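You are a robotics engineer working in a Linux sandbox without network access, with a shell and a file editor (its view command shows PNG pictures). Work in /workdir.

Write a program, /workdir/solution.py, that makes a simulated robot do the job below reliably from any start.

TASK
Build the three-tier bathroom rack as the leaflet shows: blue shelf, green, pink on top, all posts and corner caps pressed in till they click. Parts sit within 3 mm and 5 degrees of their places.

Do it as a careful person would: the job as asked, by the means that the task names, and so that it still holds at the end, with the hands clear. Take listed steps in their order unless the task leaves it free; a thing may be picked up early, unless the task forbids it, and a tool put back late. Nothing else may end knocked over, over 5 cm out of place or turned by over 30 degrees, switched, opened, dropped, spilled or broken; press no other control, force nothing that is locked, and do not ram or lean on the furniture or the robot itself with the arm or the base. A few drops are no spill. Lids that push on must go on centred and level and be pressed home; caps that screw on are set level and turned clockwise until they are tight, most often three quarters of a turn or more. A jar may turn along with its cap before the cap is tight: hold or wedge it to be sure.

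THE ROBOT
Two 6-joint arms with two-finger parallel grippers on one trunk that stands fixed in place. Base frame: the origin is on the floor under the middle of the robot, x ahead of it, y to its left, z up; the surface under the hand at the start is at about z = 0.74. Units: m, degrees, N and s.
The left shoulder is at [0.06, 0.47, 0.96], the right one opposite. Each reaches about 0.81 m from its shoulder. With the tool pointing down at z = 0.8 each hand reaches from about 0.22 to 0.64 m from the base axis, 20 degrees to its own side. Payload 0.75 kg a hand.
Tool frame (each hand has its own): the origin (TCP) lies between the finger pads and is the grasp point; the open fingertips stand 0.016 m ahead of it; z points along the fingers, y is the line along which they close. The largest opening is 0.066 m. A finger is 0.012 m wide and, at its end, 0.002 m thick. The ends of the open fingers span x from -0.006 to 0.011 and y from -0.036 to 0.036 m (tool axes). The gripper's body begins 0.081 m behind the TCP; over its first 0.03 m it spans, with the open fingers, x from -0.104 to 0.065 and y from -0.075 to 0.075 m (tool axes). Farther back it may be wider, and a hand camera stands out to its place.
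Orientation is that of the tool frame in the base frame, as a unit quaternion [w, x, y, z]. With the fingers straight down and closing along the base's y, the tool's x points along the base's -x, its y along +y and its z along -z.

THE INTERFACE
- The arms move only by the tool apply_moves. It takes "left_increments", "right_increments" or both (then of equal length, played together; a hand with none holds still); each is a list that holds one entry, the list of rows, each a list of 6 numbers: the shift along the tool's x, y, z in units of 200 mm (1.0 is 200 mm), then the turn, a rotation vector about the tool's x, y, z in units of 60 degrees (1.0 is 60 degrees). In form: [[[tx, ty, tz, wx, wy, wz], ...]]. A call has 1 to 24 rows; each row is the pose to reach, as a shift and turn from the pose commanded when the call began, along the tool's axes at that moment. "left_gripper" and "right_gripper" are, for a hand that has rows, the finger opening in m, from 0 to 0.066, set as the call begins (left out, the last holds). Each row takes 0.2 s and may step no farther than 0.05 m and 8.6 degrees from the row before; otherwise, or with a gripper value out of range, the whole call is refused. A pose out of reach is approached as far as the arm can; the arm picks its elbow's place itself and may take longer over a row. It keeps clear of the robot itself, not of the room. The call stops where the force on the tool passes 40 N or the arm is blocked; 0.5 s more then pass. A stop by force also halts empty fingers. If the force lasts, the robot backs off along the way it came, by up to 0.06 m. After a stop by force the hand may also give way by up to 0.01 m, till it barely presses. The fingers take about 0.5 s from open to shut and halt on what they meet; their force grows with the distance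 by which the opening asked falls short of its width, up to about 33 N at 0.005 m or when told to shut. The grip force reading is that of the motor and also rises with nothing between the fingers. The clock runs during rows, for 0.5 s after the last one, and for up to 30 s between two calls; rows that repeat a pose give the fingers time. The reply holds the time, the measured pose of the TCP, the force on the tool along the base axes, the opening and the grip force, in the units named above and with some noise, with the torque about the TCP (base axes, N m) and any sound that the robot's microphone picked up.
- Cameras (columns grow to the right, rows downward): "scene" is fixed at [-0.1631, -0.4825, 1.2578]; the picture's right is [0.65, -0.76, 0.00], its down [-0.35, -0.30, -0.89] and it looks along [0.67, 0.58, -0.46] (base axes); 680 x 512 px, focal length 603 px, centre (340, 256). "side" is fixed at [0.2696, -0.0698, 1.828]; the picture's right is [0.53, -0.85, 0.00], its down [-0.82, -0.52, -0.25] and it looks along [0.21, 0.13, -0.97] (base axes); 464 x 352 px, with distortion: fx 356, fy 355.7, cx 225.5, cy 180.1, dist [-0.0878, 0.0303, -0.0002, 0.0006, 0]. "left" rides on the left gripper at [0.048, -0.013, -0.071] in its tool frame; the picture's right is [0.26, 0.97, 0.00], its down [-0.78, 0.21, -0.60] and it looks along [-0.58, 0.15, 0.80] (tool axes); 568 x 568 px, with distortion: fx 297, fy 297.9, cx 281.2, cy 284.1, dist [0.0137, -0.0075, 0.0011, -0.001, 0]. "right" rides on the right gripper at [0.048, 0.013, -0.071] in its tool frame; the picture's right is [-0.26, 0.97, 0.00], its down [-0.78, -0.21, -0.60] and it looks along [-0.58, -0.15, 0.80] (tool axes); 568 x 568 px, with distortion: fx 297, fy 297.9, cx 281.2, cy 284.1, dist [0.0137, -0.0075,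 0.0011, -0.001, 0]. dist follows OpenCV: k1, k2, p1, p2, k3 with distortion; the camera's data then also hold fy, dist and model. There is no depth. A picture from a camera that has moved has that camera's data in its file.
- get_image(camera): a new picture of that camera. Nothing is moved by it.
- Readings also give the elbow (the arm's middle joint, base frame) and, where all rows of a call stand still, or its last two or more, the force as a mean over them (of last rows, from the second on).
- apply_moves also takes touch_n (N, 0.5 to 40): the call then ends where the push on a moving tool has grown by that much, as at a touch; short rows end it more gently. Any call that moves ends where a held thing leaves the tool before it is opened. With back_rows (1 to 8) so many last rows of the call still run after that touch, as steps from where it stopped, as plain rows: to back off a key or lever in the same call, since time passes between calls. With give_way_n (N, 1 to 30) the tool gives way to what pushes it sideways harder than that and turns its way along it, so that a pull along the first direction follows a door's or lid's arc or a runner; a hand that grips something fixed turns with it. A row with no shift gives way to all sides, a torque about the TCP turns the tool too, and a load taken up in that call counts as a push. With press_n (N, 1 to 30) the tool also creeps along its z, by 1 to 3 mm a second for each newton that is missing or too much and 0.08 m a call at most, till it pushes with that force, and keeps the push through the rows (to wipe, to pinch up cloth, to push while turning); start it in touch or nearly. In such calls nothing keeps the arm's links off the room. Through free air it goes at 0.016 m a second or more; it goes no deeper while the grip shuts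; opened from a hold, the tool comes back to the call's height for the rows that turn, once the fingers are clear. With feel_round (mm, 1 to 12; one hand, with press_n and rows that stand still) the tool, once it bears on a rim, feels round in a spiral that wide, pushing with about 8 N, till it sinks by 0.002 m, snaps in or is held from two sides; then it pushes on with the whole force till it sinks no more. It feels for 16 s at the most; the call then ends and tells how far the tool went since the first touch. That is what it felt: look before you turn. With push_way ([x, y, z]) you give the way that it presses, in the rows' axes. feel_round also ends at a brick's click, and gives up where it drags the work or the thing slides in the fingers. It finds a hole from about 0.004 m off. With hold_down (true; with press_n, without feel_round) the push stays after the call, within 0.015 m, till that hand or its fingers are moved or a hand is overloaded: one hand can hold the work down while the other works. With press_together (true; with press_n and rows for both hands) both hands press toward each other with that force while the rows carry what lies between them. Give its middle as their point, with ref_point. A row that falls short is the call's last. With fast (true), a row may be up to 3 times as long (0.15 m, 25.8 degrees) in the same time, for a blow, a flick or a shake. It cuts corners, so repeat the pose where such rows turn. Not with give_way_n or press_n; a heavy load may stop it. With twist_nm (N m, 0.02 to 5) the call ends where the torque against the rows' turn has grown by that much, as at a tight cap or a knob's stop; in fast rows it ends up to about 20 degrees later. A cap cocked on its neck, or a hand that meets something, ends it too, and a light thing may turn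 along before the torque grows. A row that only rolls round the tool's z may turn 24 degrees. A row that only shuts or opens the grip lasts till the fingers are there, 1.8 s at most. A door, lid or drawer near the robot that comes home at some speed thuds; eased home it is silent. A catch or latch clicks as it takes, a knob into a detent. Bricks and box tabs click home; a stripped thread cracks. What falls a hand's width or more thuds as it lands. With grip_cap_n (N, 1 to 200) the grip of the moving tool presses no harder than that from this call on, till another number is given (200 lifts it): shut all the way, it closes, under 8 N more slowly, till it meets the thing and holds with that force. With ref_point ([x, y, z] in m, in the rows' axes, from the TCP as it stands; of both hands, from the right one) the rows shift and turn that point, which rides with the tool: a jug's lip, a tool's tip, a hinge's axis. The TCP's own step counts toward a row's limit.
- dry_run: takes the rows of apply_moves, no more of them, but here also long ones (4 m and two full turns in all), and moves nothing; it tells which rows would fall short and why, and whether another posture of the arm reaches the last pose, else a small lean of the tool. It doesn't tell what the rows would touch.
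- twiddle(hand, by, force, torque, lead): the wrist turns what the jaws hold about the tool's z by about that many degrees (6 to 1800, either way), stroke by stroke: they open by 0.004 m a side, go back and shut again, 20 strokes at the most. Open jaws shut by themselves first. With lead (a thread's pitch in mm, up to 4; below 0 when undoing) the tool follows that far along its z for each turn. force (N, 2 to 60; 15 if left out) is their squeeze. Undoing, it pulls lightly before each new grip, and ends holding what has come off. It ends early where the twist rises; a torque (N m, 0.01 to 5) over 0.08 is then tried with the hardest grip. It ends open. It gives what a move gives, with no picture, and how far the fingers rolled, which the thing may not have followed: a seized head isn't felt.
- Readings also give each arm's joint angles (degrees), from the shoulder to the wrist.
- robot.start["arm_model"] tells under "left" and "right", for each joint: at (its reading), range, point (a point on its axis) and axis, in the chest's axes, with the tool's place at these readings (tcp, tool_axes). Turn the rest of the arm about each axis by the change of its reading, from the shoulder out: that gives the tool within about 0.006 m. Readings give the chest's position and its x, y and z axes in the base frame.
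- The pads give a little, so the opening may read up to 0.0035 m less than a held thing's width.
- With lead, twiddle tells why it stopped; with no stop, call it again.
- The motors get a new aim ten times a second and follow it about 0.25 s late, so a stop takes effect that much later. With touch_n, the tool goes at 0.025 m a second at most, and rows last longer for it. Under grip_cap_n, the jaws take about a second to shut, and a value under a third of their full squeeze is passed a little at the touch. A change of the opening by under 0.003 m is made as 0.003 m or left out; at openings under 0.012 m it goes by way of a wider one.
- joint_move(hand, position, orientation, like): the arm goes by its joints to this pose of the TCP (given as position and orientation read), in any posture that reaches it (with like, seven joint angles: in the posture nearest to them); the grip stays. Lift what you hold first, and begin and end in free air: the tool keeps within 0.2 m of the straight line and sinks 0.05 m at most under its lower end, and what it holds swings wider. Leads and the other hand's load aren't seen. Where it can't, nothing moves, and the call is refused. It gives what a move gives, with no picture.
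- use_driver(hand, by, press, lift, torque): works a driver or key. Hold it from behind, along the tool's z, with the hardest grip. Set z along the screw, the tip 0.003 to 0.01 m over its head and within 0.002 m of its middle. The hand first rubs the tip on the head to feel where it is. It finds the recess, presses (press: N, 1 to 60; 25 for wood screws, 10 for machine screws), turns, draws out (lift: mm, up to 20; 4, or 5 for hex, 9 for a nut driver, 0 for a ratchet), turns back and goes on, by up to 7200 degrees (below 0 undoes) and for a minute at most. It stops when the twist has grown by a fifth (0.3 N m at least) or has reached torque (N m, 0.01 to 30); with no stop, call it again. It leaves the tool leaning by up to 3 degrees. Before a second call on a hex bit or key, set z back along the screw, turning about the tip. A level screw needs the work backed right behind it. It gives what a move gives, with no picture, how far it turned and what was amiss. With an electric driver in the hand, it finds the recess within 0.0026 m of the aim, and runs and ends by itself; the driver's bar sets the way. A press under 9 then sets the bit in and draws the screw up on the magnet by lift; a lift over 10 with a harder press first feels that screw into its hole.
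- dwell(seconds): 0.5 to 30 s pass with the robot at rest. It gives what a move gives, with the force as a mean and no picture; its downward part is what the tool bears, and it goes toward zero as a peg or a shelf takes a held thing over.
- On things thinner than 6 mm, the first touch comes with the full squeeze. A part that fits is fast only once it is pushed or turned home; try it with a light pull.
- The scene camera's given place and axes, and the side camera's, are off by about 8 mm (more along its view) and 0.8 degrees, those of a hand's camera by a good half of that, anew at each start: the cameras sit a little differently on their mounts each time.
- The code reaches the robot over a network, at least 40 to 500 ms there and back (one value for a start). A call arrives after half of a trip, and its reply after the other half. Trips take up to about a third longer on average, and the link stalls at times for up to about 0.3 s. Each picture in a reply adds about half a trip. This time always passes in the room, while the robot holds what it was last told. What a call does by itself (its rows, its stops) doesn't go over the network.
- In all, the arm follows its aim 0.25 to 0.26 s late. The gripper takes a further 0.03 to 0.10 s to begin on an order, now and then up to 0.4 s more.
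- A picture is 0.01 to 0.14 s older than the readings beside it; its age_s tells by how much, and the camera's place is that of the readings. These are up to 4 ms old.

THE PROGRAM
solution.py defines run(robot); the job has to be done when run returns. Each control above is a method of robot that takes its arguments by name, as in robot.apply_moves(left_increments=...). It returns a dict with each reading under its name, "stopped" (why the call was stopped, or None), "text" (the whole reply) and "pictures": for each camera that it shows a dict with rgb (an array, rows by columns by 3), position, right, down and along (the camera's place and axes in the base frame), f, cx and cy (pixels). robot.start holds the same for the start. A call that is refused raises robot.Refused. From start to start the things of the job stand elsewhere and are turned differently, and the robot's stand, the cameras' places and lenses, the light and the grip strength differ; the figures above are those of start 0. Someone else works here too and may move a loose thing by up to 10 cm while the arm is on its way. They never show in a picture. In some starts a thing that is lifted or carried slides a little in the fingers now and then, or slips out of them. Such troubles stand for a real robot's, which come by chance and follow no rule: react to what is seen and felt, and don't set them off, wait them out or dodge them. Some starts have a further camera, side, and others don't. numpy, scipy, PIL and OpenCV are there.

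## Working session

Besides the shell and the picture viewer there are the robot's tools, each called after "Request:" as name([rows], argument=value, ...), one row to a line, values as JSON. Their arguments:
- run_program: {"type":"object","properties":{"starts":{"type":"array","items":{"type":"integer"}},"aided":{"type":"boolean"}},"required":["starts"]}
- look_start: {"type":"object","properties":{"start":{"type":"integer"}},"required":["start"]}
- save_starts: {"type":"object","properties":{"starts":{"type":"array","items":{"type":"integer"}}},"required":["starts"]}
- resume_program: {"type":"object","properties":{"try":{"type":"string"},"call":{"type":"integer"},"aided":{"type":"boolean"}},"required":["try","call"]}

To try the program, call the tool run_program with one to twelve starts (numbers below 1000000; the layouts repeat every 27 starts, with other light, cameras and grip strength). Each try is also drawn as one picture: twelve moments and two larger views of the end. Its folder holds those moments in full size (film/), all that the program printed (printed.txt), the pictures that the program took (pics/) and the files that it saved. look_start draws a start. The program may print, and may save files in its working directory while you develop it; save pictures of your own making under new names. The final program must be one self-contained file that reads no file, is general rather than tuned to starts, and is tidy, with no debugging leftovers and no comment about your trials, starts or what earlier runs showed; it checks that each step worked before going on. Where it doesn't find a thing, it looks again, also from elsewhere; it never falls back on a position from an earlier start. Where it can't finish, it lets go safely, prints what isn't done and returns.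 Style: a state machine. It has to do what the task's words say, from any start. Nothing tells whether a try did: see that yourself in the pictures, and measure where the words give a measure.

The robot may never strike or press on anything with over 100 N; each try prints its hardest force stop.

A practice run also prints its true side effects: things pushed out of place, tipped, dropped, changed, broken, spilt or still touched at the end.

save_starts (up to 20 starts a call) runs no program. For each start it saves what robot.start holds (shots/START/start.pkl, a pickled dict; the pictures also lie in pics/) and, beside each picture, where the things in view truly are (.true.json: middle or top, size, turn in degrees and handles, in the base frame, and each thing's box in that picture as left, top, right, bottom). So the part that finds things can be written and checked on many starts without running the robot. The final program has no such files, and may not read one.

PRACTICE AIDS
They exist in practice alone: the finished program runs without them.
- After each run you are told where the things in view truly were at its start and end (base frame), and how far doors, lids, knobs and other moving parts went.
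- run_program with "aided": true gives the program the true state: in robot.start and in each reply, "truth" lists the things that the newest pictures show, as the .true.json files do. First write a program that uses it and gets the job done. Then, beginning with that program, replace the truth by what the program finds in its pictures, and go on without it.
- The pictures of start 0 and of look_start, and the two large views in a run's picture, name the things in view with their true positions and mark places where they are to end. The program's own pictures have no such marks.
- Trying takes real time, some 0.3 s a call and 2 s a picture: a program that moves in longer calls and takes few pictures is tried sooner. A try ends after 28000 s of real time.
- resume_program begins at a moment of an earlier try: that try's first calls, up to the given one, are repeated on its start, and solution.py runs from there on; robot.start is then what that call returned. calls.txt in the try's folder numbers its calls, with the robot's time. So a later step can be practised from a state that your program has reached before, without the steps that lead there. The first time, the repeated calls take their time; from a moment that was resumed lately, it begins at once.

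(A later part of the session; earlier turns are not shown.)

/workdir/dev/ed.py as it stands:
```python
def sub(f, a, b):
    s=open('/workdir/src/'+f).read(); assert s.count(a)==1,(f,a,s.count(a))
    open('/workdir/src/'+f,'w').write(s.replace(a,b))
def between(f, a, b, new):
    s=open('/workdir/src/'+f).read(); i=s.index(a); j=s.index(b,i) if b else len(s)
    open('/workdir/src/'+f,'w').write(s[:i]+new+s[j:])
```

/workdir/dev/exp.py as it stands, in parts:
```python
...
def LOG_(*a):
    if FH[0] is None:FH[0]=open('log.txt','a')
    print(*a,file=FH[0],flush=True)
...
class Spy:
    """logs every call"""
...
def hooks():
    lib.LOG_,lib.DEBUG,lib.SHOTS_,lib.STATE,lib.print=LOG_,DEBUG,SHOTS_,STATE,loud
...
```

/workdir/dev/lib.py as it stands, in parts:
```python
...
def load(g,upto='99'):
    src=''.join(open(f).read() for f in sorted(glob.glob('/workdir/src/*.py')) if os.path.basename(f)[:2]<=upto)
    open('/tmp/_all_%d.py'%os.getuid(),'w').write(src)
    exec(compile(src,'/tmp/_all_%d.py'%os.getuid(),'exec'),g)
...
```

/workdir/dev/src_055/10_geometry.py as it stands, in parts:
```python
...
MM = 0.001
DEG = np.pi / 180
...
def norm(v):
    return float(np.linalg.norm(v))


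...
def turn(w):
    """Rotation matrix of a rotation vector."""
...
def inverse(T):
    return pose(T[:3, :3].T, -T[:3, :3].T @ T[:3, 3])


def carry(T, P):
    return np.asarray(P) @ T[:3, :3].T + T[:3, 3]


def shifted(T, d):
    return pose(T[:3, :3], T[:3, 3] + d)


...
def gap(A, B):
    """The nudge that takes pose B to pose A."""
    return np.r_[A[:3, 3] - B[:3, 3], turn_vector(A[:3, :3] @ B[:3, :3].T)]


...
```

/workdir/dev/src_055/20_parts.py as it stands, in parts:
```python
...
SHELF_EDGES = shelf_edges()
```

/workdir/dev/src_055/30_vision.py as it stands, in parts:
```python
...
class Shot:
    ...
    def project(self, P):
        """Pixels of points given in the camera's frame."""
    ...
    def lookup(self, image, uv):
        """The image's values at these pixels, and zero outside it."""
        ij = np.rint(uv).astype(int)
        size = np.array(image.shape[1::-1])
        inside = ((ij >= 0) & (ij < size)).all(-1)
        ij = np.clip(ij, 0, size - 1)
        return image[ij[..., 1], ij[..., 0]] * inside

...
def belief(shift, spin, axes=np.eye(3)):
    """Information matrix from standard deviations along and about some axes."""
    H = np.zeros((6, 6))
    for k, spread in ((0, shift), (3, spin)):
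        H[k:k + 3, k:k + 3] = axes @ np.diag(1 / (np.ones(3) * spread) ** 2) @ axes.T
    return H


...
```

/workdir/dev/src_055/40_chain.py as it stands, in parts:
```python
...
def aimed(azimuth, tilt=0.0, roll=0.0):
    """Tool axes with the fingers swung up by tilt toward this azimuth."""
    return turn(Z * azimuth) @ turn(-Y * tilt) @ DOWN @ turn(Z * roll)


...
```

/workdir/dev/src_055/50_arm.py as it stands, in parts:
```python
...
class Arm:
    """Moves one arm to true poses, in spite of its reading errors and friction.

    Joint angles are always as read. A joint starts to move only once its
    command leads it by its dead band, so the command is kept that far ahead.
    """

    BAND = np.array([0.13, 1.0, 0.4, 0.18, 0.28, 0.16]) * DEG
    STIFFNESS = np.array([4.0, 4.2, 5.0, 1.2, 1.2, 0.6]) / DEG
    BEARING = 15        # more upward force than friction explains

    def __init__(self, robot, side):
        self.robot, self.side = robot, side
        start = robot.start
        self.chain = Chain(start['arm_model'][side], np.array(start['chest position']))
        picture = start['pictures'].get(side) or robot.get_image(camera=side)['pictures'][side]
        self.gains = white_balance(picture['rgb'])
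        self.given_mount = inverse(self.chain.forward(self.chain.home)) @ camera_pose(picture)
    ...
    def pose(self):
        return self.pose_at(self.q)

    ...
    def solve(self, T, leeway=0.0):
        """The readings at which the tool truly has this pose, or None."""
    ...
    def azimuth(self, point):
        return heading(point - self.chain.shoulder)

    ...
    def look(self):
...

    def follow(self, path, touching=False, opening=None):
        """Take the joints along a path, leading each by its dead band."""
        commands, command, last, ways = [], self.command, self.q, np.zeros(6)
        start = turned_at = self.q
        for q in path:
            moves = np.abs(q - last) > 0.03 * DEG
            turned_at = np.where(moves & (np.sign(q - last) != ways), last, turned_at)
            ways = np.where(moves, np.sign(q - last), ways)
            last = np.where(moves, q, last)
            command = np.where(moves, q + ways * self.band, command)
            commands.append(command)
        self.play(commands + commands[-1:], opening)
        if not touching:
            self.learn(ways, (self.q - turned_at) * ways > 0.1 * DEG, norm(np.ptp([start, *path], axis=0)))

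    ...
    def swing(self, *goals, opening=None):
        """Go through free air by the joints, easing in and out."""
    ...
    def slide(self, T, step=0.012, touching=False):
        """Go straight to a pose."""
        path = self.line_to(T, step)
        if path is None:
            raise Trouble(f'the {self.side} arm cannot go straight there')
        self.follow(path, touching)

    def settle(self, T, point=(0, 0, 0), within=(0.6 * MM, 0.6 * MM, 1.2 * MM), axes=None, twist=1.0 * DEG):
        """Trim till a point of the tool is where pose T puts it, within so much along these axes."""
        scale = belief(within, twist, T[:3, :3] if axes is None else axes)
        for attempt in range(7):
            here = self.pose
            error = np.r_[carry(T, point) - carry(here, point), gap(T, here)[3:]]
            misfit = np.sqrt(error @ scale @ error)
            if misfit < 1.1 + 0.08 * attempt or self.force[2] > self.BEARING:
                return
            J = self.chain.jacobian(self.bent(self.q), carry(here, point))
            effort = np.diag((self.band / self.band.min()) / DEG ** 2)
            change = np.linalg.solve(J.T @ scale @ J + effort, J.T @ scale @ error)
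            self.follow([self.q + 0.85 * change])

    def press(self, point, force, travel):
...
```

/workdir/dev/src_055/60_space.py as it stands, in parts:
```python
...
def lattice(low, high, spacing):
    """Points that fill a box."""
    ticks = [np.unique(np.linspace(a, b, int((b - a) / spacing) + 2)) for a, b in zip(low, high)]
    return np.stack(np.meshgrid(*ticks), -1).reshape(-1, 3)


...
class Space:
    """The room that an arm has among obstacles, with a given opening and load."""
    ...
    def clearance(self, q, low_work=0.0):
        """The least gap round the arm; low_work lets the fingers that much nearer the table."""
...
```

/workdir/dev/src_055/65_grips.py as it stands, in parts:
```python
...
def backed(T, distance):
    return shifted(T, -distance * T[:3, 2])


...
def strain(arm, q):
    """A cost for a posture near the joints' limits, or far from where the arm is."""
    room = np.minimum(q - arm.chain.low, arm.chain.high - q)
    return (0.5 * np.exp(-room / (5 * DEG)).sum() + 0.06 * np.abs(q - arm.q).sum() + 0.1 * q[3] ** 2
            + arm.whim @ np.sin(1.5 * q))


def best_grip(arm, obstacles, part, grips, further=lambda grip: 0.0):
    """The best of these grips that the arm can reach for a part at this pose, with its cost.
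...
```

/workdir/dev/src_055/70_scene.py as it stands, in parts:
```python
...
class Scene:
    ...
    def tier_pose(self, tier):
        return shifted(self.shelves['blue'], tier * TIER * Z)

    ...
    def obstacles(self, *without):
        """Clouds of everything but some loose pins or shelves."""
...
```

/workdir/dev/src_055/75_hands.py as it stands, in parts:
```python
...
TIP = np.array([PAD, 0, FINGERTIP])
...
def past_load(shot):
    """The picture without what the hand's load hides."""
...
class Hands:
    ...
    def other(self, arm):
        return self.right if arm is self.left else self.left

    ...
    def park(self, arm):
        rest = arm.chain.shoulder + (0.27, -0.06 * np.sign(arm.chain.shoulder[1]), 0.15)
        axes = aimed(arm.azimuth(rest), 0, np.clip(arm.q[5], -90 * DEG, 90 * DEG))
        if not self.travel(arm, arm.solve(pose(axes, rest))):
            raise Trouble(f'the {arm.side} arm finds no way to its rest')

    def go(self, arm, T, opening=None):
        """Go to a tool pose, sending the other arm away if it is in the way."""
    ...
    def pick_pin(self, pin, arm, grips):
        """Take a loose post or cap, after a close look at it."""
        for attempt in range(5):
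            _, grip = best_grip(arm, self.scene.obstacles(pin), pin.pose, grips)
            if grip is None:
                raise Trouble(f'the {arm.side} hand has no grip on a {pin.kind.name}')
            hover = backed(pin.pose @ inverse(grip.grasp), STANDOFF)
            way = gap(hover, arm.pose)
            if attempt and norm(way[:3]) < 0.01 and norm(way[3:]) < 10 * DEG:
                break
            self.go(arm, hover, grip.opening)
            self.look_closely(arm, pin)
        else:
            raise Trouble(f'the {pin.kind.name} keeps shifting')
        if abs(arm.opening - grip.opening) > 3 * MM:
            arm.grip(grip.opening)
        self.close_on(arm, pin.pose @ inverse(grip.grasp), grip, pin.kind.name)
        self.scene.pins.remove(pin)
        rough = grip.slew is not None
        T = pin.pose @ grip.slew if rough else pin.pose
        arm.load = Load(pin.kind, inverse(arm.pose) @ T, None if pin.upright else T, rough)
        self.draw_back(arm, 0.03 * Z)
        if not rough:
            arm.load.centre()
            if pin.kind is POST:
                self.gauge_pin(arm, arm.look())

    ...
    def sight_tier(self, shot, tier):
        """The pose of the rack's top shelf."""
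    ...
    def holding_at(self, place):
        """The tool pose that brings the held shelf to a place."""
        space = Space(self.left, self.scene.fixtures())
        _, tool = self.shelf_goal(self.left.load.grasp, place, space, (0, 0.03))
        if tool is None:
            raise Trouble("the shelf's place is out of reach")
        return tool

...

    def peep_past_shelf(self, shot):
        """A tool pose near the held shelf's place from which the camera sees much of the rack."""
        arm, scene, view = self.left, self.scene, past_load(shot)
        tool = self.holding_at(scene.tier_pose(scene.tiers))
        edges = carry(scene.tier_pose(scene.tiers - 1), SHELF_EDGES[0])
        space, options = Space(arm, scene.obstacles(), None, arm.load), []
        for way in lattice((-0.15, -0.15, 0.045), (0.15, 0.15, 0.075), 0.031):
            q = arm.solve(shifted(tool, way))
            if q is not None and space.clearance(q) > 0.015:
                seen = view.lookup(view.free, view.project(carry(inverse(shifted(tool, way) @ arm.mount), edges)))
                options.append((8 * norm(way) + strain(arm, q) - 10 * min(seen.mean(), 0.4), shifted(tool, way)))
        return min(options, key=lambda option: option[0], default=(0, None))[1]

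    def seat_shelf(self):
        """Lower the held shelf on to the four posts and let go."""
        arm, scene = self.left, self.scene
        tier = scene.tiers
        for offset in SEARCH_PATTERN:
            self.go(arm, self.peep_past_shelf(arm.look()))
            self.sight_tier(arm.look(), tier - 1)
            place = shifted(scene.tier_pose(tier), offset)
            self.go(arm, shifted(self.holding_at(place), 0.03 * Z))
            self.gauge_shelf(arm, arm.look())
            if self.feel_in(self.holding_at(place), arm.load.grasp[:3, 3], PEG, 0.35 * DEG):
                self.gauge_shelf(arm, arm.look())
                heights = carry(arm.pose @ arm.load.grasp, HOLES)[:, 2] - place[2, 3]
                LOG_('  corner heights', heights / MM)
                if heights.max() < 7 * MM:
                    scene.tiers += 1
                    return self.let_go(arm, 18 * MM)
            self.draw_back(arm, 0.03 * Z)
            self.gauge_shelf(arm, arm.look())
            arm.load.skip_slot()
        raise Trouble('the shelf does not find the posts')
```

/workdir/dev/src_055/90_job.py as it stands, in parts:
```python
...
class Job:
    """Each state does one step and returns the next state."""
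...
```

View /workdir/v/m.jpg

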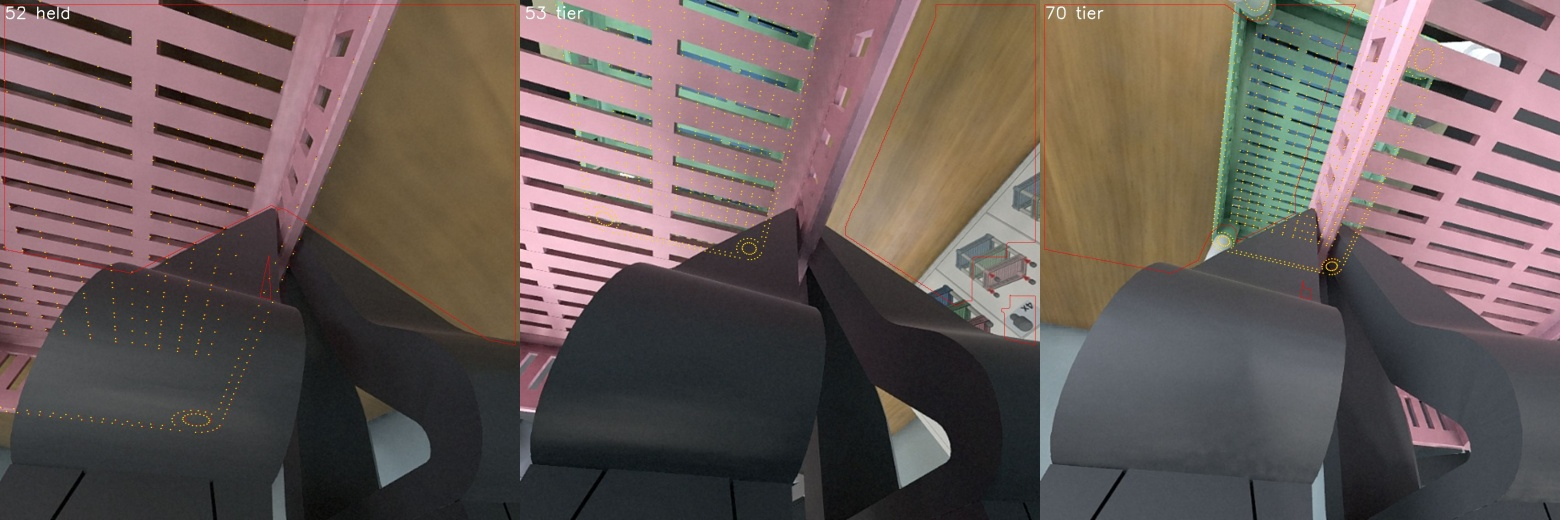

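```bash
cd /workdir/runs; grep -B7 "keeps shifting" 057_start618/log.txt | cut -c1-170; echo; grep -B6 "no grip on" 057_start703/log.txt | cut -c1-170; echo; grep -B3 "in the way" 057_start706/log.txt | cut -c1-170; grep -E "^   # (32[6-9]|33[0-5]) " 057_start706/moves.txt | cut -c1-110; echo; for r in 702 705 707 708; do grep -B1 "not where" 057_start$r/log.txt | cut -c1-150; done; cat ../src/65_grips.py
```

```text
  pressed home 1 -0.5443145759971291
== decide #524 t 1096 tiers 2 seated 8 clicked 8 loose 4
  [52 #527] pick r cap share 0.68 hits 71 moved(tool) [-0.78  0.08  1.3 ] [0.05 0.45 0.39] in tool [-4.02 -0.77 68.72]
  [53 #529] pick r cap share 0.74 hits 80 moved(tool) [ 0.32  0.28 -0.88] [-0.06  0.07 -0.09] in tool [-4.36 -3.98 66.01]
  [54 #531] pick r cap share 0.74 hits 77 moved(tool) [-0.15 -0.21  0.69] [ 0.14 -0.14  0.29] in tool [-4.95 -2.72 68.38]
  [55 #533] pick r cap share 0.79 hits 84 moved(tool) [ 0.12  0.11 -0.87] [-0.12  0.   -0.33] in tool [-1.54 -2.52 68.9 ]
  [56 #535] pick r cap share 0.75 hits 81 moved(tool) [-0.07  0.01  0.46] [-0.03  0.16  0.01] in tool [-2.36 -0.93 68.32]
!! decide: the cap keeps shifting

    lying cap [ 0.3  -0.01  0.75] 0.9 0.91 3
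== decide #162 t 358 tiers 1 seated 0 clicked 0 loose 12
== fetch_pin #162 t 358 tiers 1 seated 0 clicked 0 loose 12
  [6 #164] pick l post share 0.97 hits 106 moved(tool) [ 0.58 -0.59 -0.97] [-0.15 -0.14 -0.  ] in tool [  1.81  -0.31 112.68]
  [7 #166] pick l post share 0.95 hits 102 moved(tool) [-0.74  0.39 -0.1 ] [-0.32 -0.21 -0.  ] in tool [  3.04  -0.83 114.52]
  [8 #168] pick l post share 0.96 hits 107 moved(tool) [ 0.39 -0.18 -0.43] [-0.16  0.09  0.  ] in tool [  3.53  -0.07 113.2 ]
!! fetch_pin: the left hand has no grip on a post

== decide #324 t 602 tiers 2 seated 5 clicked 5 loose 7
== fetch_pin #324 t 602 tiers 2 seated 5 clicked 5 loose 7
  [34 #327] pick r post share 0.94 hits 126 moved(tool) [-0.46  0.57 -0.74] [-0.08 -0.51  0.01] in tool [  9.89   3.13 114.11]
!! fetch_pin: something is in the way of the right hand
   # 326 r t 611.6 rows 19 p [503.4 -58.3 875.8] F [-12.1, -12.1, -0.3] w 0.0335 0.0  
   # 328 r t 613.6 rows 6 p [505.  -46.2 825.4] F [3.9, 2.8, 2.6] w 0.0335 0.0  
   # 329 r t 614.6 rows 2 p [503.5 -49.5 821.5] F [-2.7, -2.2, 1.8] w 0.0335 0.1  
   # 330 r t 615.6 rows 2 p [504.9 -49.7 821.7] F [3.8, 3.1, -3.6] w 0.0335 0.0  
   # 331 r t 616.6 rows 2 p [506.5 -48.9 825.5] F [-1.7, -2.0, -4.8] w 0.0335 0.0  
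   # 332 r t 617.7 rows 2 p [504.8 -49.9 822.8] F [-13.4, -12.8, -0.9] w 0.0335 0.1  
   # 333 r t 618.7 rows 2 p [506.7 -47.9 825.9] F [-12.2, -12.8, -0.2] w 0.0335 0.1  
   # 334 r t 619.7 rows 2 p [504.3 -49.9 821.8] F [-10.8, -10.9, 0.5] w 0.0335 0.0  
   # 335 r t 620.7 rows 2 p [507.1 -47.1 828.4] F [11.6, 10.9, -1.7] w 0.0335 0.0  

  [26 #266] shelf l green share 0.26 hits 95 moved(tool) [1.22 1.31 1.4 ] [ 0.89 -0.44 -0.35] in tool [ 0.6  69.88 47.3 ]
!! add_shelf: the green shelf is not where it was
  [5 #139] pick r cap share 0.00 hits 0 moved(tool) [0. 0. 0.] [0. 0. 0.] in tool [12.1   2.38 68.81]
!! decide: a cap is not where it was
  [61 #506] pick r cap share 0.00 hits 0 moved(tool) [0. 0. 0.] [0. 0. 0.] in tool [14.13  1.98 69.33]
!! fetch_pin: a cap is not where it was
  [71 #583] pick r cap share 0.31 hits 29 moved(tool) [ 5.74 11.55 -1.31] [ -2.31   0.23 -20.24] in tool [ 0.54  8.33 66.25]
!! fetch_pin: a cap is not where it was
# ------------------------------------------------------------------- grips

STANDOFF = 0.055        # a hand takes its last look from this far back


@dataclass
class Grip:
    """One way to hold a part."""
    grasp: np.ndarray           # the part's pose in the tool
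    width: float
    opening: float
    cost: float
    slew: np.ndarray = None     # for a rough grip, how the part turns as the fingers shut


def backed(T, distance):
    return shifted(T, -distance * T[:3, 2])


def grasp_at(axes, point, depth):
    """A part's pose in a tool with these axes, whose fingertips pass this point of it by depth."""
    return inverse(pose(axes, point - axes @ (PAD, 0, FINGERTIP - depth)))


def top_grips(kind, leans=(0,), peg=False, rolls=(0, np.pi)):
    """Grips from a pin's end: of its body, or only of a peg."""
    holds = {POST: ((55, 11, 18), (75.5, 4.5, 12)), CAP: ((9, 5.5, 22), (-10.5, 5.5, 12))}
    height, depth, width = np.array(holds[kind][peg]) * MM
    return [Grip(grasp_at(aimed(spin * DEG, lean * DEG + np.pi * (height < 0), roll), height * Z, depth),
                 width, width + 16 * MM, (lean / 25) ** 2)
            for lean in leans for spin in range(0, 360, 15) for roll in rolls[:1 + bool(lean)]]


def side_grips(kind, height, width, play=14 * MM, skews=None):
    """Grips of a lying pin, whose x points down. Skews turn the hand from square to it, for rough grips.

    The other hand gets at the free end only if that doesn't point back toward this one.
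    """
    grips, free_end = [], 0 if skews and kind is CAP else np.sign((kind.top - PEG) / 2 - height)
    for askew, spin, lean, roll in product(skews or (0,), range(-24, 25, 8), range(-54, 55, 6), (0, np.pi)):
        opening = width + play - abs(spin) / 6 * MM
        axes = turn(X * askew * DEG) @ aimed(spin * DEG, (90 + lean) * DEG, roll)
        corner = 4.8 * MM * abs(axes[0, 0]) + (opening / 2 + 2 * MM) * abs(axes[0, 1])
        depth = min((kind.radius - 1.0 * MM - corner) / axes[0, 2], kind.radius - 2.5 * MM)
        if depth > 3.5 * MM and lean * free_end >= 0:
            slew = wrapped(askew, 90)
            cost = (spin / 20) ** 2 + ((lean - 10 * free_end) / 30) ** 2 + (slew / 20) ** 2
            slewed = pose(turn(X * slew * DEG), height * Z) @ pose(None, -height * Z)
            grips.append(Grip(grasp_at(axes, height * Z, depth), width, opening, cost, skews and slewed))
    return grips


PEG_GRIPS = side_grips(CAP, -10.5 * MM, 12 * MM)
HEAD_GRIPS = side_grips(CAP, 7 * MM, 22 * MM, 12 * MM)
ROUGH_GRIPS = {
    CAP: (side_grips(CAP, 6 * MM, 23 * MM, 10 * MM, (0, -12, 12, -24, 24, -36, 36))
          + side_grips(CAP, 2 * MM, 32 * MM, 10 * MM, (90, 78, 102, 66, 114))),
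    POST: [grip for height, width in ((-10.5, 12), (10, 18), (33, 18), (56, 18), (76.5, 12))
           for grip in side_grips(POST, height * MM, width * MM, skews=(0, -12, 12, -24, 24))]}
LYING_POST_GRIPS = side_grips(POST, 20 * MM, 18 * MM) + side_grips(POST, 46 * MM, 18 * MM)


def wall_grips():
    """Grips of a shelf by one of its walls."""
    grips = []
    for side, slip, lean, roll in product(range(4), (0, -0.02, 0.02, -0.04, 0.04), (0, -12, 12, -24, 24), (0, np.pi)):
        outward, along = level(side * np.pi / 2), level((side + 1) * np.pi / 2)
        point = outward * (SHELF_HALF[side % 2] - SHELF_WALL / 2) + along * slip - 0.012 * Z
        if side % 2 or abs(slip) < 0.03:
            grips.append(Grip(grasp_at(aimed(heading(along), lean * DEG, roll), point, 0.012), SHELF_WALL, 0.024,
                              0.4 * (1 - side % 2) + (slip / 0.025) ** 2 + (lean / 15) ** 2))
    return grips


WALL_GRIPS = wall_grips()
STAND_GRIPS = top_grips(POST, (0, 9, 18, 27, 36, 45))
BROOM_GRIPS = [top_grips(POST, (lean,), peg, (np.pi,))      # the later ones reach farther
               for lean, peg in ((40, False), (30, True), (20, True))]
READY_GRIPS = {kind: top_grips(kind) for kind in (POST, CAP)}       # those in which a pin can be fitted


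def strain(arm, q):
    """A cost for a posture near the joints' limits, or far from where the arm is."""
    room = np.minimum(q - arm.chain.low, arm.chain.high - q)
    return (0.5 * np.exp(-room / (5 * DEG)).sum() + 0.06 * np.abs(q - arm.q).sum() + 0.1 * q[3] ** 2
            + arm.whim @ np.sin(1.5 * q))


def best_grip(arm, obstacles, part, grips, further=lambda grip: 0.0):
    """The best of these grips that the arm can reach for a part at this pose, with its cost.

    further gives what it costs to go on with a grip, or None if that can't be done.
    """
    options = []
    for grip in grips:
        tool = part @ inverse(grip.grasp)
        q = arm.solve(tool)
        if q is not None:
            options.append((grip.cost + strain(arm, q), grip, tool, q))
    best, spaces = (np.inf, None), {}
    for cost, grip, tool, q in sorted(options, key=lambda option: option[0]):
        if cost >= best[0]:
            break
        way = [q] + [arm.solve(backed(tool, back)) for back in (0.015, STANDOFF)]
        if any(q is None for q in way) or np.abs(np.diff(way, axis=0)).max() > 50 * DEG:
            continue
        if grip.opening not in spaces:
            spaces[grip.opening] = Space(arm, obstacles, grip.opening)
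        room = min(spaces[grip.opening].clearance(q, low_work=0.02) for q in way)
        extra = further(grip) if room > 0 else None
        if extra is not None:
            best = min(best, (cost + extra + 3 * np.exp(-room / (4 * MM)), grip), key=lambda option: option[0])
    return best
```

```bash
cd /workdir/dev; cat > e_.py <<'E'
from ed import *
between('75_hands.py','    def peep_past_shelf','    def seat_shelf','''    def peep_past_shelf(self, shot):
        """A tool pose near the held shelf's place from which the camera sees much of the rack, or None."""
        arm, scene, view = self.left, self.scene, past_load(shot)
        place = self.holding_at(scene.tier_pose(scene.tiers)) @ arm.load.grasp
        edges, options = carry(scene.tier_pose(scene.tiers - 1), SHELF_EDGES[0]), []
        for spin, way in product(np.arange(-3, 5) * np.pi / 4, lattice((-0.15, -0.15, 0.045), (0.15, 0.15, 0.075), 0.031)):
            tool = shifted(place, way) @ pose(turn(Z * spin)) @ inverse(arm.load.grasp)
            q = arm.solve(tool)
            if q is not None:
                seen = view.lookup(view.free, view.project(carry(inverse(tool @ arm.mount), edges))).mean()
                if seen > 0.18:
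                    options.append((8 * norm(way) + 2 * abs(spin) + strain(arm, q) - 10 * min(seen, 0.4), tool, q))
        space = Space(arm, scene.obstacles(), None, arm.load)
        LOG_('  peeps', len(options))
        return next((tool for _, tool, q in sorted(options, key=lambda option: option[0])
                     if space.clearance(q) > 0.015), None)

''')
sub('75_hands.py','''            self.go(arm, self.peep_past_shelf(arm.look()))
            self.sight_tier(arm.look(), tier - 1)
''','''            lookout = self.peep_past_shelf(arm.look())
            if lookout is not None:
                self.go(arm, lookout)
                self.sight_tier(arm.look(), tier - 1)
''')
sub('75_hands.py','''        for attempt in range(5):
            _, grip = best_grip(arm, self.scene.obstacles(pin), pin.pose, grips)
''','''        grip = None
        for attempt in range(5):
            _, grip = best_grip(arm, self.scene.obstacles(pin), pin.pose, grips, lambda way: 1.5 * (way is not grip))
''')
sub('50_arm.py','''    def follow(self, path, touching=False, opening=None):
        """Take the joints along a path, leading each by its dead band."""''','''    def follow(self, path, touching=False, opening=None, lead=1.0):
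        """Take the joints along a path, leading each by this share of its dead band."""''')
sub('50_arm.py','q + ways * self.band, command)','q + ways * lead * self.band, command)')
sub('50_arm.py','''            self.follow([self.q + 0.85 * change])
''','''            # A joint that turns back is led a little short, or it would overshoot and have to turn again.
            self.follow([self.q + 0.85 * change], lead=np.where(change * (self.command - self.q) < 0, self.SHY, 1))
''')
sub('50_arm.py','''    BEARING = 15 ''','''    SHY = 0.8
    BEARING = 15 ''')
E
python e_.py; awk 'length>120{print FILENAME": "FNR": "length}' ../src/*.py | grep -v "80_eyes\|50_arm"; cat > ../solution.py <<'E'
import sys;sys.path.insert(0,'/workdir/dev')
from exp import *
import lib
def run(robot):
    hooks();robot=Spy(robot);job=Job(robot);H=job.hands;rng=np.random.default_rng(1);res={}
    for arm,lo,hi in((job.right,(.33,-.25),(.6,-.03)),(job.left,(.3,.1),(.55,.45))):
        H.park(H.other(arm));arm.calibrated=True
        for n in range(14):
            while True:
                p=np.r_[rng.uniform(lo,hi),rng.uniform(.93,.97)];T=pose(aimed(arm.azimuth(p),rng.uniform(0,20)*DEG*(arm is job.right),rng.uniform(-2,2)),p)
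                if all(arm.solve(backed(T,b)) is not None for b in(0,.055)):break
            for shy in rng.permutation([1,.85,.7]):
                Arm.SHY=shy
                try:
                    arm.swing(arm.solve(backed(T,.055)));arm.slide(backed(T,2*MM));n0=robot.n
                    w=(.8*MM,1.2*MM,1.8*MM) if arm is job.right else (.6*MM,.6*MM,1.2*MM)
                    arm.settle(T,TIP,w,twist=1.2*DEG)
                except Trouble as e:print(e);continue
                e=np.r_[carry(T,TIP)-carry(arm.pose,TIP),gap(T,arm.pose)[3:]]
                res.setdefault((arm.side,float(shy)),[]).append((robot.n-n0,np.sqrt(e@belief(w,1.2*DEG,T[:3,:3])@e)))
    pickle.dump(res,open('res.pkl','wb'))
    for k in sorted(res):
        v=np.array(res[k]);print(k,'steps',v[:,0].mean().round(2),'n7',(v[:,0]>=7).sum(),'misfit',v[:,1].mean().round(2),v[:,1].max().round(2))
E
```

```text
../src/75_hands.py: 24: 141
../src/75_hands.py: 470: 123
../src/85_plans.py: 211: 159
```

Request:
run_program(starts=[706,618,505], aided=true)

```text
start 706: the program ran to its end; ended at 519 s after 323 calls; force stops 0; side effects: none; picture: runs/058_start706/film.png
truly, at the start (base frame, m): blue shelf middle [0.563, 0.258, 0.761], turned 27.0 degrees; green shelf middle [0.364, 0.536, 0.757], turned 100.0 degrees; pink shelf middle [0.576, 0.52, 0.757], turned 84.0 degrees; rack post middle [0.514, 0.103, 0.795], turned 87.0 degrees; rack post middle [0.511, 0.051, 0.795], turned 87.0 degrees; rack post middle [0.508, -0.001, 0.795], turned 87.0 degrees; rack post middle [0.506, -0.053, 0.795], turned 87.0 degrees; rack post middle [0.456, 0.105, 0.795], turned 87.0 degrees; rack post middle [0.453, 0.053, 0.795], turned 87.0 degrees; rack post middle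 [0.451, 0.002, 0.795], turned 87.0 degrees; rack post middle [0.448, -0.05, 0.795], turned 87.0 degrees; corner cap middle [0.525, -0.123, 0.751], turned -154.0 degrees; corner cap middle [0.345, -0.007, 0.751], turned -92.0 degrees; corner cap middle [0.62, 0.092, 0.751], turned -26.0 degrees; corner cap middle [0.341, 0.182, 0.751], turned -161.0 degrees; post stand middle [0.452, 0.027, 0.751], turned -93.0 degrees
truly, at the end (base frame, m): blue shelf middle [0.563, 0.258, 0.761], turned 27.0 degrees; green shelf middle [0.364, 0.536, 0.757], turned 100.0 degrees; pink shelf middle [0.576, 0.52, 0.757], turned 84.0 degrees; rack post middle [0.514, 0.103, 0.795], turned 87.0 degrees; rack post middle [0.511, 0.051, 0.795], turned 87.0 degrees; rack post middle [0.508, -0.001, 0.795], turned 87.0 degrees; rack post middle [0.506, -0.053, 0.795], turned 87.0 degrees; rack post middle [0.456, 0.105, 0.795], turned 87.0 degrees; rack post middle [0.453, 0.053, 0.795], turned 87.0 degrees; rack post middle [0.451, 0.002, 0.795], turned 87.0 degrees; rack post middle [0.448, -0.05, 0.795], turned 87.0 degrees; corner cap middle [0.525, -0.123, 0.751], turned -154.0 degrees; corner cap middle [0.345, -0.007, 0.751], turned -92.0 degrees; corner cap middle [0.62, 0.092, 0.751], turned -26.0 degrees; corner cap middle [0.341, 0.182, 0.751], turned -161.0 degrees; grey dish middle [0.363, -0.46, 0.751], turned -90.0 degrees
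('left', 0.7) steps 1.79 n7 0 misfit 0.95 1.18
('left', 0.85) steps 2.07 n7 0 misfit 0.87 1.15
('left', 1.0) steps 2.21 n7 0 misfit 0.96 1.34
('right', 0.7) steps 1.14 n7 0 misfit 0.85 1.17
('right', 0.85) steps 1.5 n7 0 misfit 0.84 1.18
('right', 1.0) steps 1.57 n7 0 misfit 0.85 1.24

start 618: the program ran to its end; ended at 576 s after 378 calls; force stops 0; side effects: none; picture: runs/058_start618/film.png
truly, at the start (base frame, m): blue shelf middle [0.474, 0.181, 0.761], turned -174.0 degrees; green shelf middle [0.358, 0.394, 0.757], turned -93.0 degrees; pink shelf middle [0.552, 0.52, 0.757], turned -70.0 degrees; rack post middle [0.554, -0.094, 0.795], turned 77.0 degrees; rack post middle [0.543, -0.145, 0.795], turned 77.0 degrees; rack post middle [0.531, -0.195, 0.795], turned 77.0 degrees; rack post middle [0.52, -0.246, 0.795], turned 77.0 degrees; rack post middle [0.497, -0.081, 0.795], turned 77.0 degrees; rack post middle [0.486, -0.132, 0.795], turned 77.0 degrees; rack post middle [0.475, -0.183, 0.795], turned 77.0 degrees; rack post middle [0.463, -0.233, 0.795], turned 77.0 degrees; corner cap middle [0.646, 0.033, 0.751], turned 38.0 degrees; corner cap middle [0.618, -0.191, 0.751], turned 175.0 degrees; corner cap middle [0.301, -0.013, 0.751], turned -10.0 degrees; corner cap middle [0.439, -0.322, 0.751], turned -59.0 degrees; post stand middle [0.48, -0.157, 0.751], turned -103.0 degrees
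truly, at the end (base frame, m): blue shelf middle [0.474, 0.181, 0.761], turned -174.0 degrees; green shelf middle [0.358, 0.394, 0.757], turned -93.0 degrees; pink shelf middle [0.552, 0.52, 0.757], turned -70.0 degrees; rack post middle [0.554, -0.094, 0.795], turned 77.0 degrees; rack post middle [0.543, -0.145, 0.795], turned 77.0 degrees; rack post middle [0.531, -0.195, 0.795], turned 77.0 degrees; rack post middle [0.52, -0.246, 0.795], turned 77.0 degrees; rack post middle [0.497, -0.081, 0.795], turned 77.0 degrees; rack post middle [0.486, -0.132, 0.795], turned 77.0 degrees; rack post middle [0.475, -0.183, 0.795], turned 77.0 degrees; rack post middle [0.463, -0.233, 0.795], turned 77.0 degrees; corner cap middle [0.646, 0.033, 0.751], turned 38.0 degrees; corner cap middle [0.618, -0.191, 0.751], turned 175.0 degrees; corner cap middle [0.301, -0.013, 0.751], turned -10.0 degrees; corner cap middle [0.439, -0.322, 0.751], turned -59.0 degrees; short divider middle [0.485, -0.645, 0.783], turned -90.0 degrees
('left', 0.7) steps 2.71 n7 1 misfit 0.91 1.95
('left', 0.85) steps 3.14 n7 0 misfit 0.82 1.09
('left', 1.0) steps 3.57 n7 2 misfit 1.02 1.76
('right', 0.7) steps 1.64 n7 0 misfit 0.78 1.14
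('right', 0.85) steps 1.57 n7 0 misfit 0.77 1.18
('right', 1.0) steps 1.57 n7 0 misfit 0.85 1.15

start 505: the program ran to its end; ended at 519 s after 318 calls; force stops 0; side effects: none; picture: runs/058_start505/film.png
truly, at the start (base frame, m): blue shelf middle [0.616, 0.126, 0.761], turned -102.0 degrees; green shelf middle [0.403, 0.392, 0.757], turned -79.0 degrees; pink shelf middle [0.64, 0.371, 0.757], turned -17.0 degrees; rack post middle [0.576, -0.062, 0.795], turned 90.0 degrees; rack post middle [0.576, -0.114, 0.795], turned 90.0 degrees; rack post middle [0.576, -0.166, 0.795], turned 90.0 degrees; rack post middle [0.576, -0.218, 0.795], turned 90.0 degrees; rack post middle [0.518, -0.062, 0.795], turned 90.0 degrees; rack post middle [0.518, -0.114, 0.795], turned 90.0 degrees; rack post middle [0.518, -0.166, 0.795], turned 90.0 degrees; rack post middle [0.518, -0.218, 0.795], turned 90.0 degrees; corner cap middle [0.403, -0.04, 0.751], turned -130.0 degrees; corner cap middle [0.517, -0.274, 0.751], turned -69.0 degrees; corner cap middle [0.393, 0.127, 0.751], turned -59.0 degrees; corner cap middle [0.369, -0.184, 0.751], turned 100.0 degrees; post stand middle [0.518, -0.14, 0.751], turned -90.0 degrees
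truly, at the end (base frame, m): blue shelf middle [0.616, 0.126, 0.761], turned -102.0 degrees; green shelf middle [0.403, 0.392, 0.757], turned -79.0 degrees; pink shelf middle [0.64, 0.371, 0.757], turned -17.0 degrees; rack post middle [0.576, -0.062, 0.795], turned 90.0 degrees; rack post middle [0.576, -0.114, 0.795], turned 90.0 degrees; rack post middle [0.576, -0.166, 0.795], turned 90.0 degrees; rack post middle [0.576, -0.218, 0.795], turned 90.0 degrees; rack post middle [0.518, -0.062, 0.795], turned 90.0 degrees; rack post middle [0.518, -0.114, 0.795], turned 90.0 degrees; rack post middle [0.518, -0.166, 0.795], turned 90.0 degrees; rack post middle [0.518, -0.218, 0.795], turned 90.0 degrees; corner cap middle [0.403, -0.04, 0.751], turned -130.0 degrees; corner cap middle [0.517, -0.274, 0.751], turned -69.0 degrees; corner cap middle [0.393, 0.127, 0.751], turned -59.0 degrees; corner cap middle [0.369, -0.184, 0.751], turned 100.0 degrees; grey dish middle [0.413, -0.61, 0.751], turned -90.0 degrees
('left', 0.7) steps 1.79 n7 0 misfit 0.9 1.39
('left', 0.85) steps 2.36 n7 0 misfit 0.94 1.38
('left', 1.0) steps 1.93 n7 0 misfit 0.87 1.23
('right', 0.7) steps 1.5 n7 1 misfit 0.91 2.18
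('right', 0.85) steps 1.57 n7 0 misfit 0.94 1.16
('right', 1.0) steps 0.79 n7 0 misfit 0.8 1.09
```

```bash
cd /workdir/src; grep -n "SHY" *.py; grep -n "for spin, way in product" *.py; wc -l *.py; ls ../dev
```

```text
50_arm.py:25:    SHY = 0.8
50_arm.py:193:            self.follow([self.q + 0.85 * change], lead=np.where(change * (self.command - self.q) < 0, self.SHY, 1))
75_hands.py:470:        for spin, way in product(np.arange(-3, 5) * np.pi / 4, lattice((-0.15, -0.15, 0.045), (0.15, 0.15, 0.075), 0.031)):
    19 00_header.py
   100 10_geometry.py
    93 20_parts.py
   360 30_vision.py
    85 40_chain.py
    41 45_hand.py
   220 50_arm.py
    71 55_calibration.py
   190 60_space.py
   115 65_grips.py
    83 70_scene.py
   144 72_chart.py
   506 75_hands.py
   240 80_eyes.py
   225 85_plans.py
   206 90_job.py
  2698 total
__pycache__
base0.py
base1.py
build.py
cal_views.pkl
cand_043.py
cand_044.py
cand_050.py
cand_051.py
cand_055.py
colstat.py
crop.py
dev_solution.py
e_.py
ed.py
errfit.py
errfit2.py
exp.py
fallback_036.py
fing.py
fing2.py
fitshelf.py
g2_.py
g3_.py
g4_.py
g_.py
kin0.py
lay.py
lib.py
meas.py
mkscenes.py
mont.py
replay.py
src_036
src_044
src_050
src_051
src_055
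stats.py
summ.py
t_24.py
t_broom.py
t_broom2.py
t_broom3.py
t_cal.py
t_cal2.py
t_cam.py
t_capv.py
t_corner.py
t_dbg.py
t_far.py
t_grey.py
t_grips.py
t_hand.py
t_hue.py
t_hyst.py
t_hyst2.py
t_layers.py
t_leaf.py
t_look.py
t_lying.py
t_map.py
t_meet.py
t_mock.py
t_ortho.py
t_pin.py
t_plan.py
t_site.py
t_slide.py
t_stock.py
t_take.py
t_take2.py
t_take3.py
t_take4.py
t_tmp.py
t_up.py
t_wb.py
t_wb2.py
t_wb3.py
tau.py
vis0.py
```

```bash
cd /workdir/src; diff -ru ../dev/src_055 . | head -200; cat ../dev/build.py
```

```text
diff -ru ../dev/src_055/50_arm.py ./50_arm.py
--- ../dev/src_055/50_arm.py	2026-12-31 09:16:58.274574410 +0000
+++ ./50_arm.py	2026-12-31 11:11:31.160426884 +0000
@@ -22,6 +22,7 @@
 
     BAND = np.array([0.13, 1.0, 0.4, 0.18, 0.28, 0.16]) * DEG
     STIFFNESS = np.array([4.0, 4.2, 5.0, 1.2, 1.2, 0.6]) / DEG
+    SHY = 0.8
     BEARING = 15        # more upward force than friction explains
 
     def __init__(self, robot, side):
@@ -122,8 +123,8 @@
             self.send([back @ self.chain.forward(q) for q in chunk], opening)
             self.command, opening = chunk[-1], None
 
-    def follow(self, path, touching=False, opening=None):
-        """Take the joints along a path, leading each by its dead band."""
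+    def follow(self, path, touching=False, opening=None, lead=1.0):
+        """Take the joints along a path, leading each by this share of its dead band."""
         commands, command, last, ways = [], self.command, self.q, np.zeros(6)
         start = turned_at = self.q
         for q in path:
@@ -131,7 +132,7 @@
             turned_at = np.where(moves & (np.sign(q - last) != ways), last, turned_at)
             ways = np.where(moves, np.sign(q - last), ways)
             last = np.where(moves, q, last)
-            command = np.where(moves, q + ways * self.band, command)
+            command = np.where(moves, q + ways * lead * self.band, command)
             commands.append(command)
         self.play(commands + commands[-1:], opening)
         if not touching:
@@ -188,7 +189,8 @@
             J = self.chain.jacobian(self.bent(self.q), carry(here, point))
             effort = np.diag((self.band / self.band.min()) / DEG ** 2)
             change = np.linalg.solve(J.T @ scale @ J + effort, J.T @ scale @ error)
-            self.follow([self.q + 0.85 * change])
+            # A joint that turns back is led a little short, or it would overshoot and have to turn again.
+            self.follow([self.q + 0.85 * change], lead=np.where(change * (self.command - self.q) < 0, self.SHY, 1))
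 
     def press(self, point, force, travel):
         """Push a point of the tool straight down, harder and harder, till it clicks. Gives its lowest height.
diff -ru ../dev/src_055/75_hands.py ./75_hands.py
--- ../dev/src_055/75_hands.py	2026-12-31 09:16:58.275092000 +0000
+++ ./75_hands.py	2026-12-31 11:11:31.159582614 +0000
@@ -163,8 +163,9 @@
 
     def pick_pin(self, pin, arm, grips):
         """Take a loose post or cap, after a close look at it."""
+        grip = None
         for attempt in range(5):
-            _, grip = best_grip(arm, self.scene.obstacles(pin), pin.pose, grips)
+            _, grip = best_grip(arm, self.scene.obstacles(pin), pin.pose, grips, lambda way: 1.5 * (way is not grip))
             if grip is None:
                 raise Trouble(f'the {arm.side} hand has no grip on a {pin.kind.name}')
             hover = backed(pin.pose @ inverse(grip.grasp), STANDOFF)
@@ -462,25 +463,31 @@
         self.let_go(arm, 18 * MM)
 
     def peep_past_shelf(self, shot):
-        """A tool pose near the held shelf's place from which the camera sees much of the rack."""
+        """A tool pose near the held shelf's place from which the camera sees much of the rack, or None."""
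         arm, scene, view = self.left, self.scene, past_load(shot)
-        tool = self.holding_at(scene.tier_pose(scene.tiers))
-        edges = carry(scene.tier_pose(scene.tiers - 1), SHELF_EDGES[0])
-        space, options = Space(arm, scene.obstacles(), None, arm.load), []
-        for way in lattice((-0.15, -0.15, 0.045), (0.15, 0.15, 0.075), 0.031):
-            q = arm.solve(shifted(tool, way))
-            if q is not None and space.clearance(q) > 0.015:
-                seen = view.lookup(view.free, view.project(carry(inverse(shifted(tool, way) @ arm.mount), edges)))
-                options.append((8 * norm(way) + strain(arm, q) - 10 * min(seen.mean(), 0.4), shifted(tool, way)))
-        return min(options, key=lambda option: option[0], default=(0, None))[1]
+        place = self.holding_at(scene.tier_pose(scene.tiers)) @ arm.load.grasp
+        edges, options = carry(scene.tier_pose(scene.tiers - 1), SHELF_EDGES[0]), []
+        for spin, way in product(np.arange(-3, 5) * np.pi / 4, lattice((-0.15, -0.15, 0.045), (0.15, 0.15, 0.075), 0.031)):
+            tool = shifted(place, way) @ pose(turn(Z * spin)) @ inverse(arm.load.grasp)
+            q = arm.solve(tool)
+            if q is not None:
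+                seen = view.lookup(view.free, view.project(carry(inverse(tool @ arm.mount), edges))).mean()
+                if seen > 0.18:
+                    options.append((8 * norm(way) + 2 * abs(spin) + strain(arm, q) - 10 * min(seen, 0.4), tool, q))
+        space = Space(arm, scene.obstacles(), None, arm.load)
+        LOG_('  peeps', len(options))
+        return next((tool for _, tool, q in sorted(options, key=lambda option: option[0])
+                     if space.clearance(q) > 0.015), None)
 
     def seat_shelf(self):
         """Lower the held shelf on to the four posts and let go."""
         arm, scene = self.left, self.scene
         tier = scene.tiers
         for offset in SEARCH_PATTERN:
-            self.go(arm, self.peep_past_shelf(arm.look()))
-            self.sight_tier(arm.look(), tier - 1)
+            lookout = self.peep_past_shelf(arm.look())
+            if lookout is not None:
+                self.go(arm, lookout)
+                self.sight_tier(arm.look(), tier - 1)
             place = shifted(scene.tier_pose(tier), offset)
             self.go(arm, shifted(self.holding_at(place), 0.03 * Z))
             self.gauge_shelf(arm, arm.look())
"""src/*.py -> tidy single file"""
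import ast,glob,sys,re
src=''.join(open(f).read() for f in sorted(glob.glob('/workdir/src/*.py')))
lines=src.split('\n');drop=set()
for n in ast.walk(ast.parse(src)):
    if isinstance(n,ast.Expr) and isinstance(n.value,ast.Call) and getattr(n.value.func,'id','') in('DEBUG','STATE','LOG_','SHOTS_'):
        drop|=set(range(n.lineno-1,n.end_lineno))
out='\n'.join(l for i,l in enumerate(lines) if i not in drop and not l.endswith('# dbg')).rstrip()+'\n'
out=re.sub(r'\n{4,}','\n\n\n',out)
tree=ast.parse(out)
names={}
for n in ast.walk(tree):
    for k in('id','attr'):
        if hasattr(n,k) and isinstance(getattr(n,'ctx',None),ast.Load):names[getattr(n,k)]=1
for n in ast.walk(tree):
    d=n.name if isinstance(n,(ast.FunctionDef,ast.ClassDef)) else n.id if isinstance(n,ast.Name) and isinstance(n.ctx,ast.Store) else n.attr if isinstance(n,ast.Attribute) and isinstance(n.ctx,ast.Store) else None
    if d and d not in names and d not in('run','_','__init__') and f"'{d}'" not in out:print('unused',d,n.lineno)
for f in ast.walk(tree):
    if isinstance(f,ast.FunctionDef):
        used={n.id for n in ast.walk(f) if isinstance(n,ast.Name) and isinstance(n.ctx,ast.Load)}
        for n in ast.walk(f):
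            d=n.id if isinstance(n,ast.Name) and isinstance(n.ctx,ast.Store) else n.arg if isinstance(n,ast.arg) else None
            if d and d not in used and d not in('_','self'):print('unused local',d,f.name)
for i,l in enumerate(out.split('\n')):
    if len(l)>120:print('long',i+1,len(l),l.strip()[:60])
open(sys.argv[1] if sys.argv[1:] else '/tmp/built.py','w').write(out);print(len(out.split('\n')),'lines')
```

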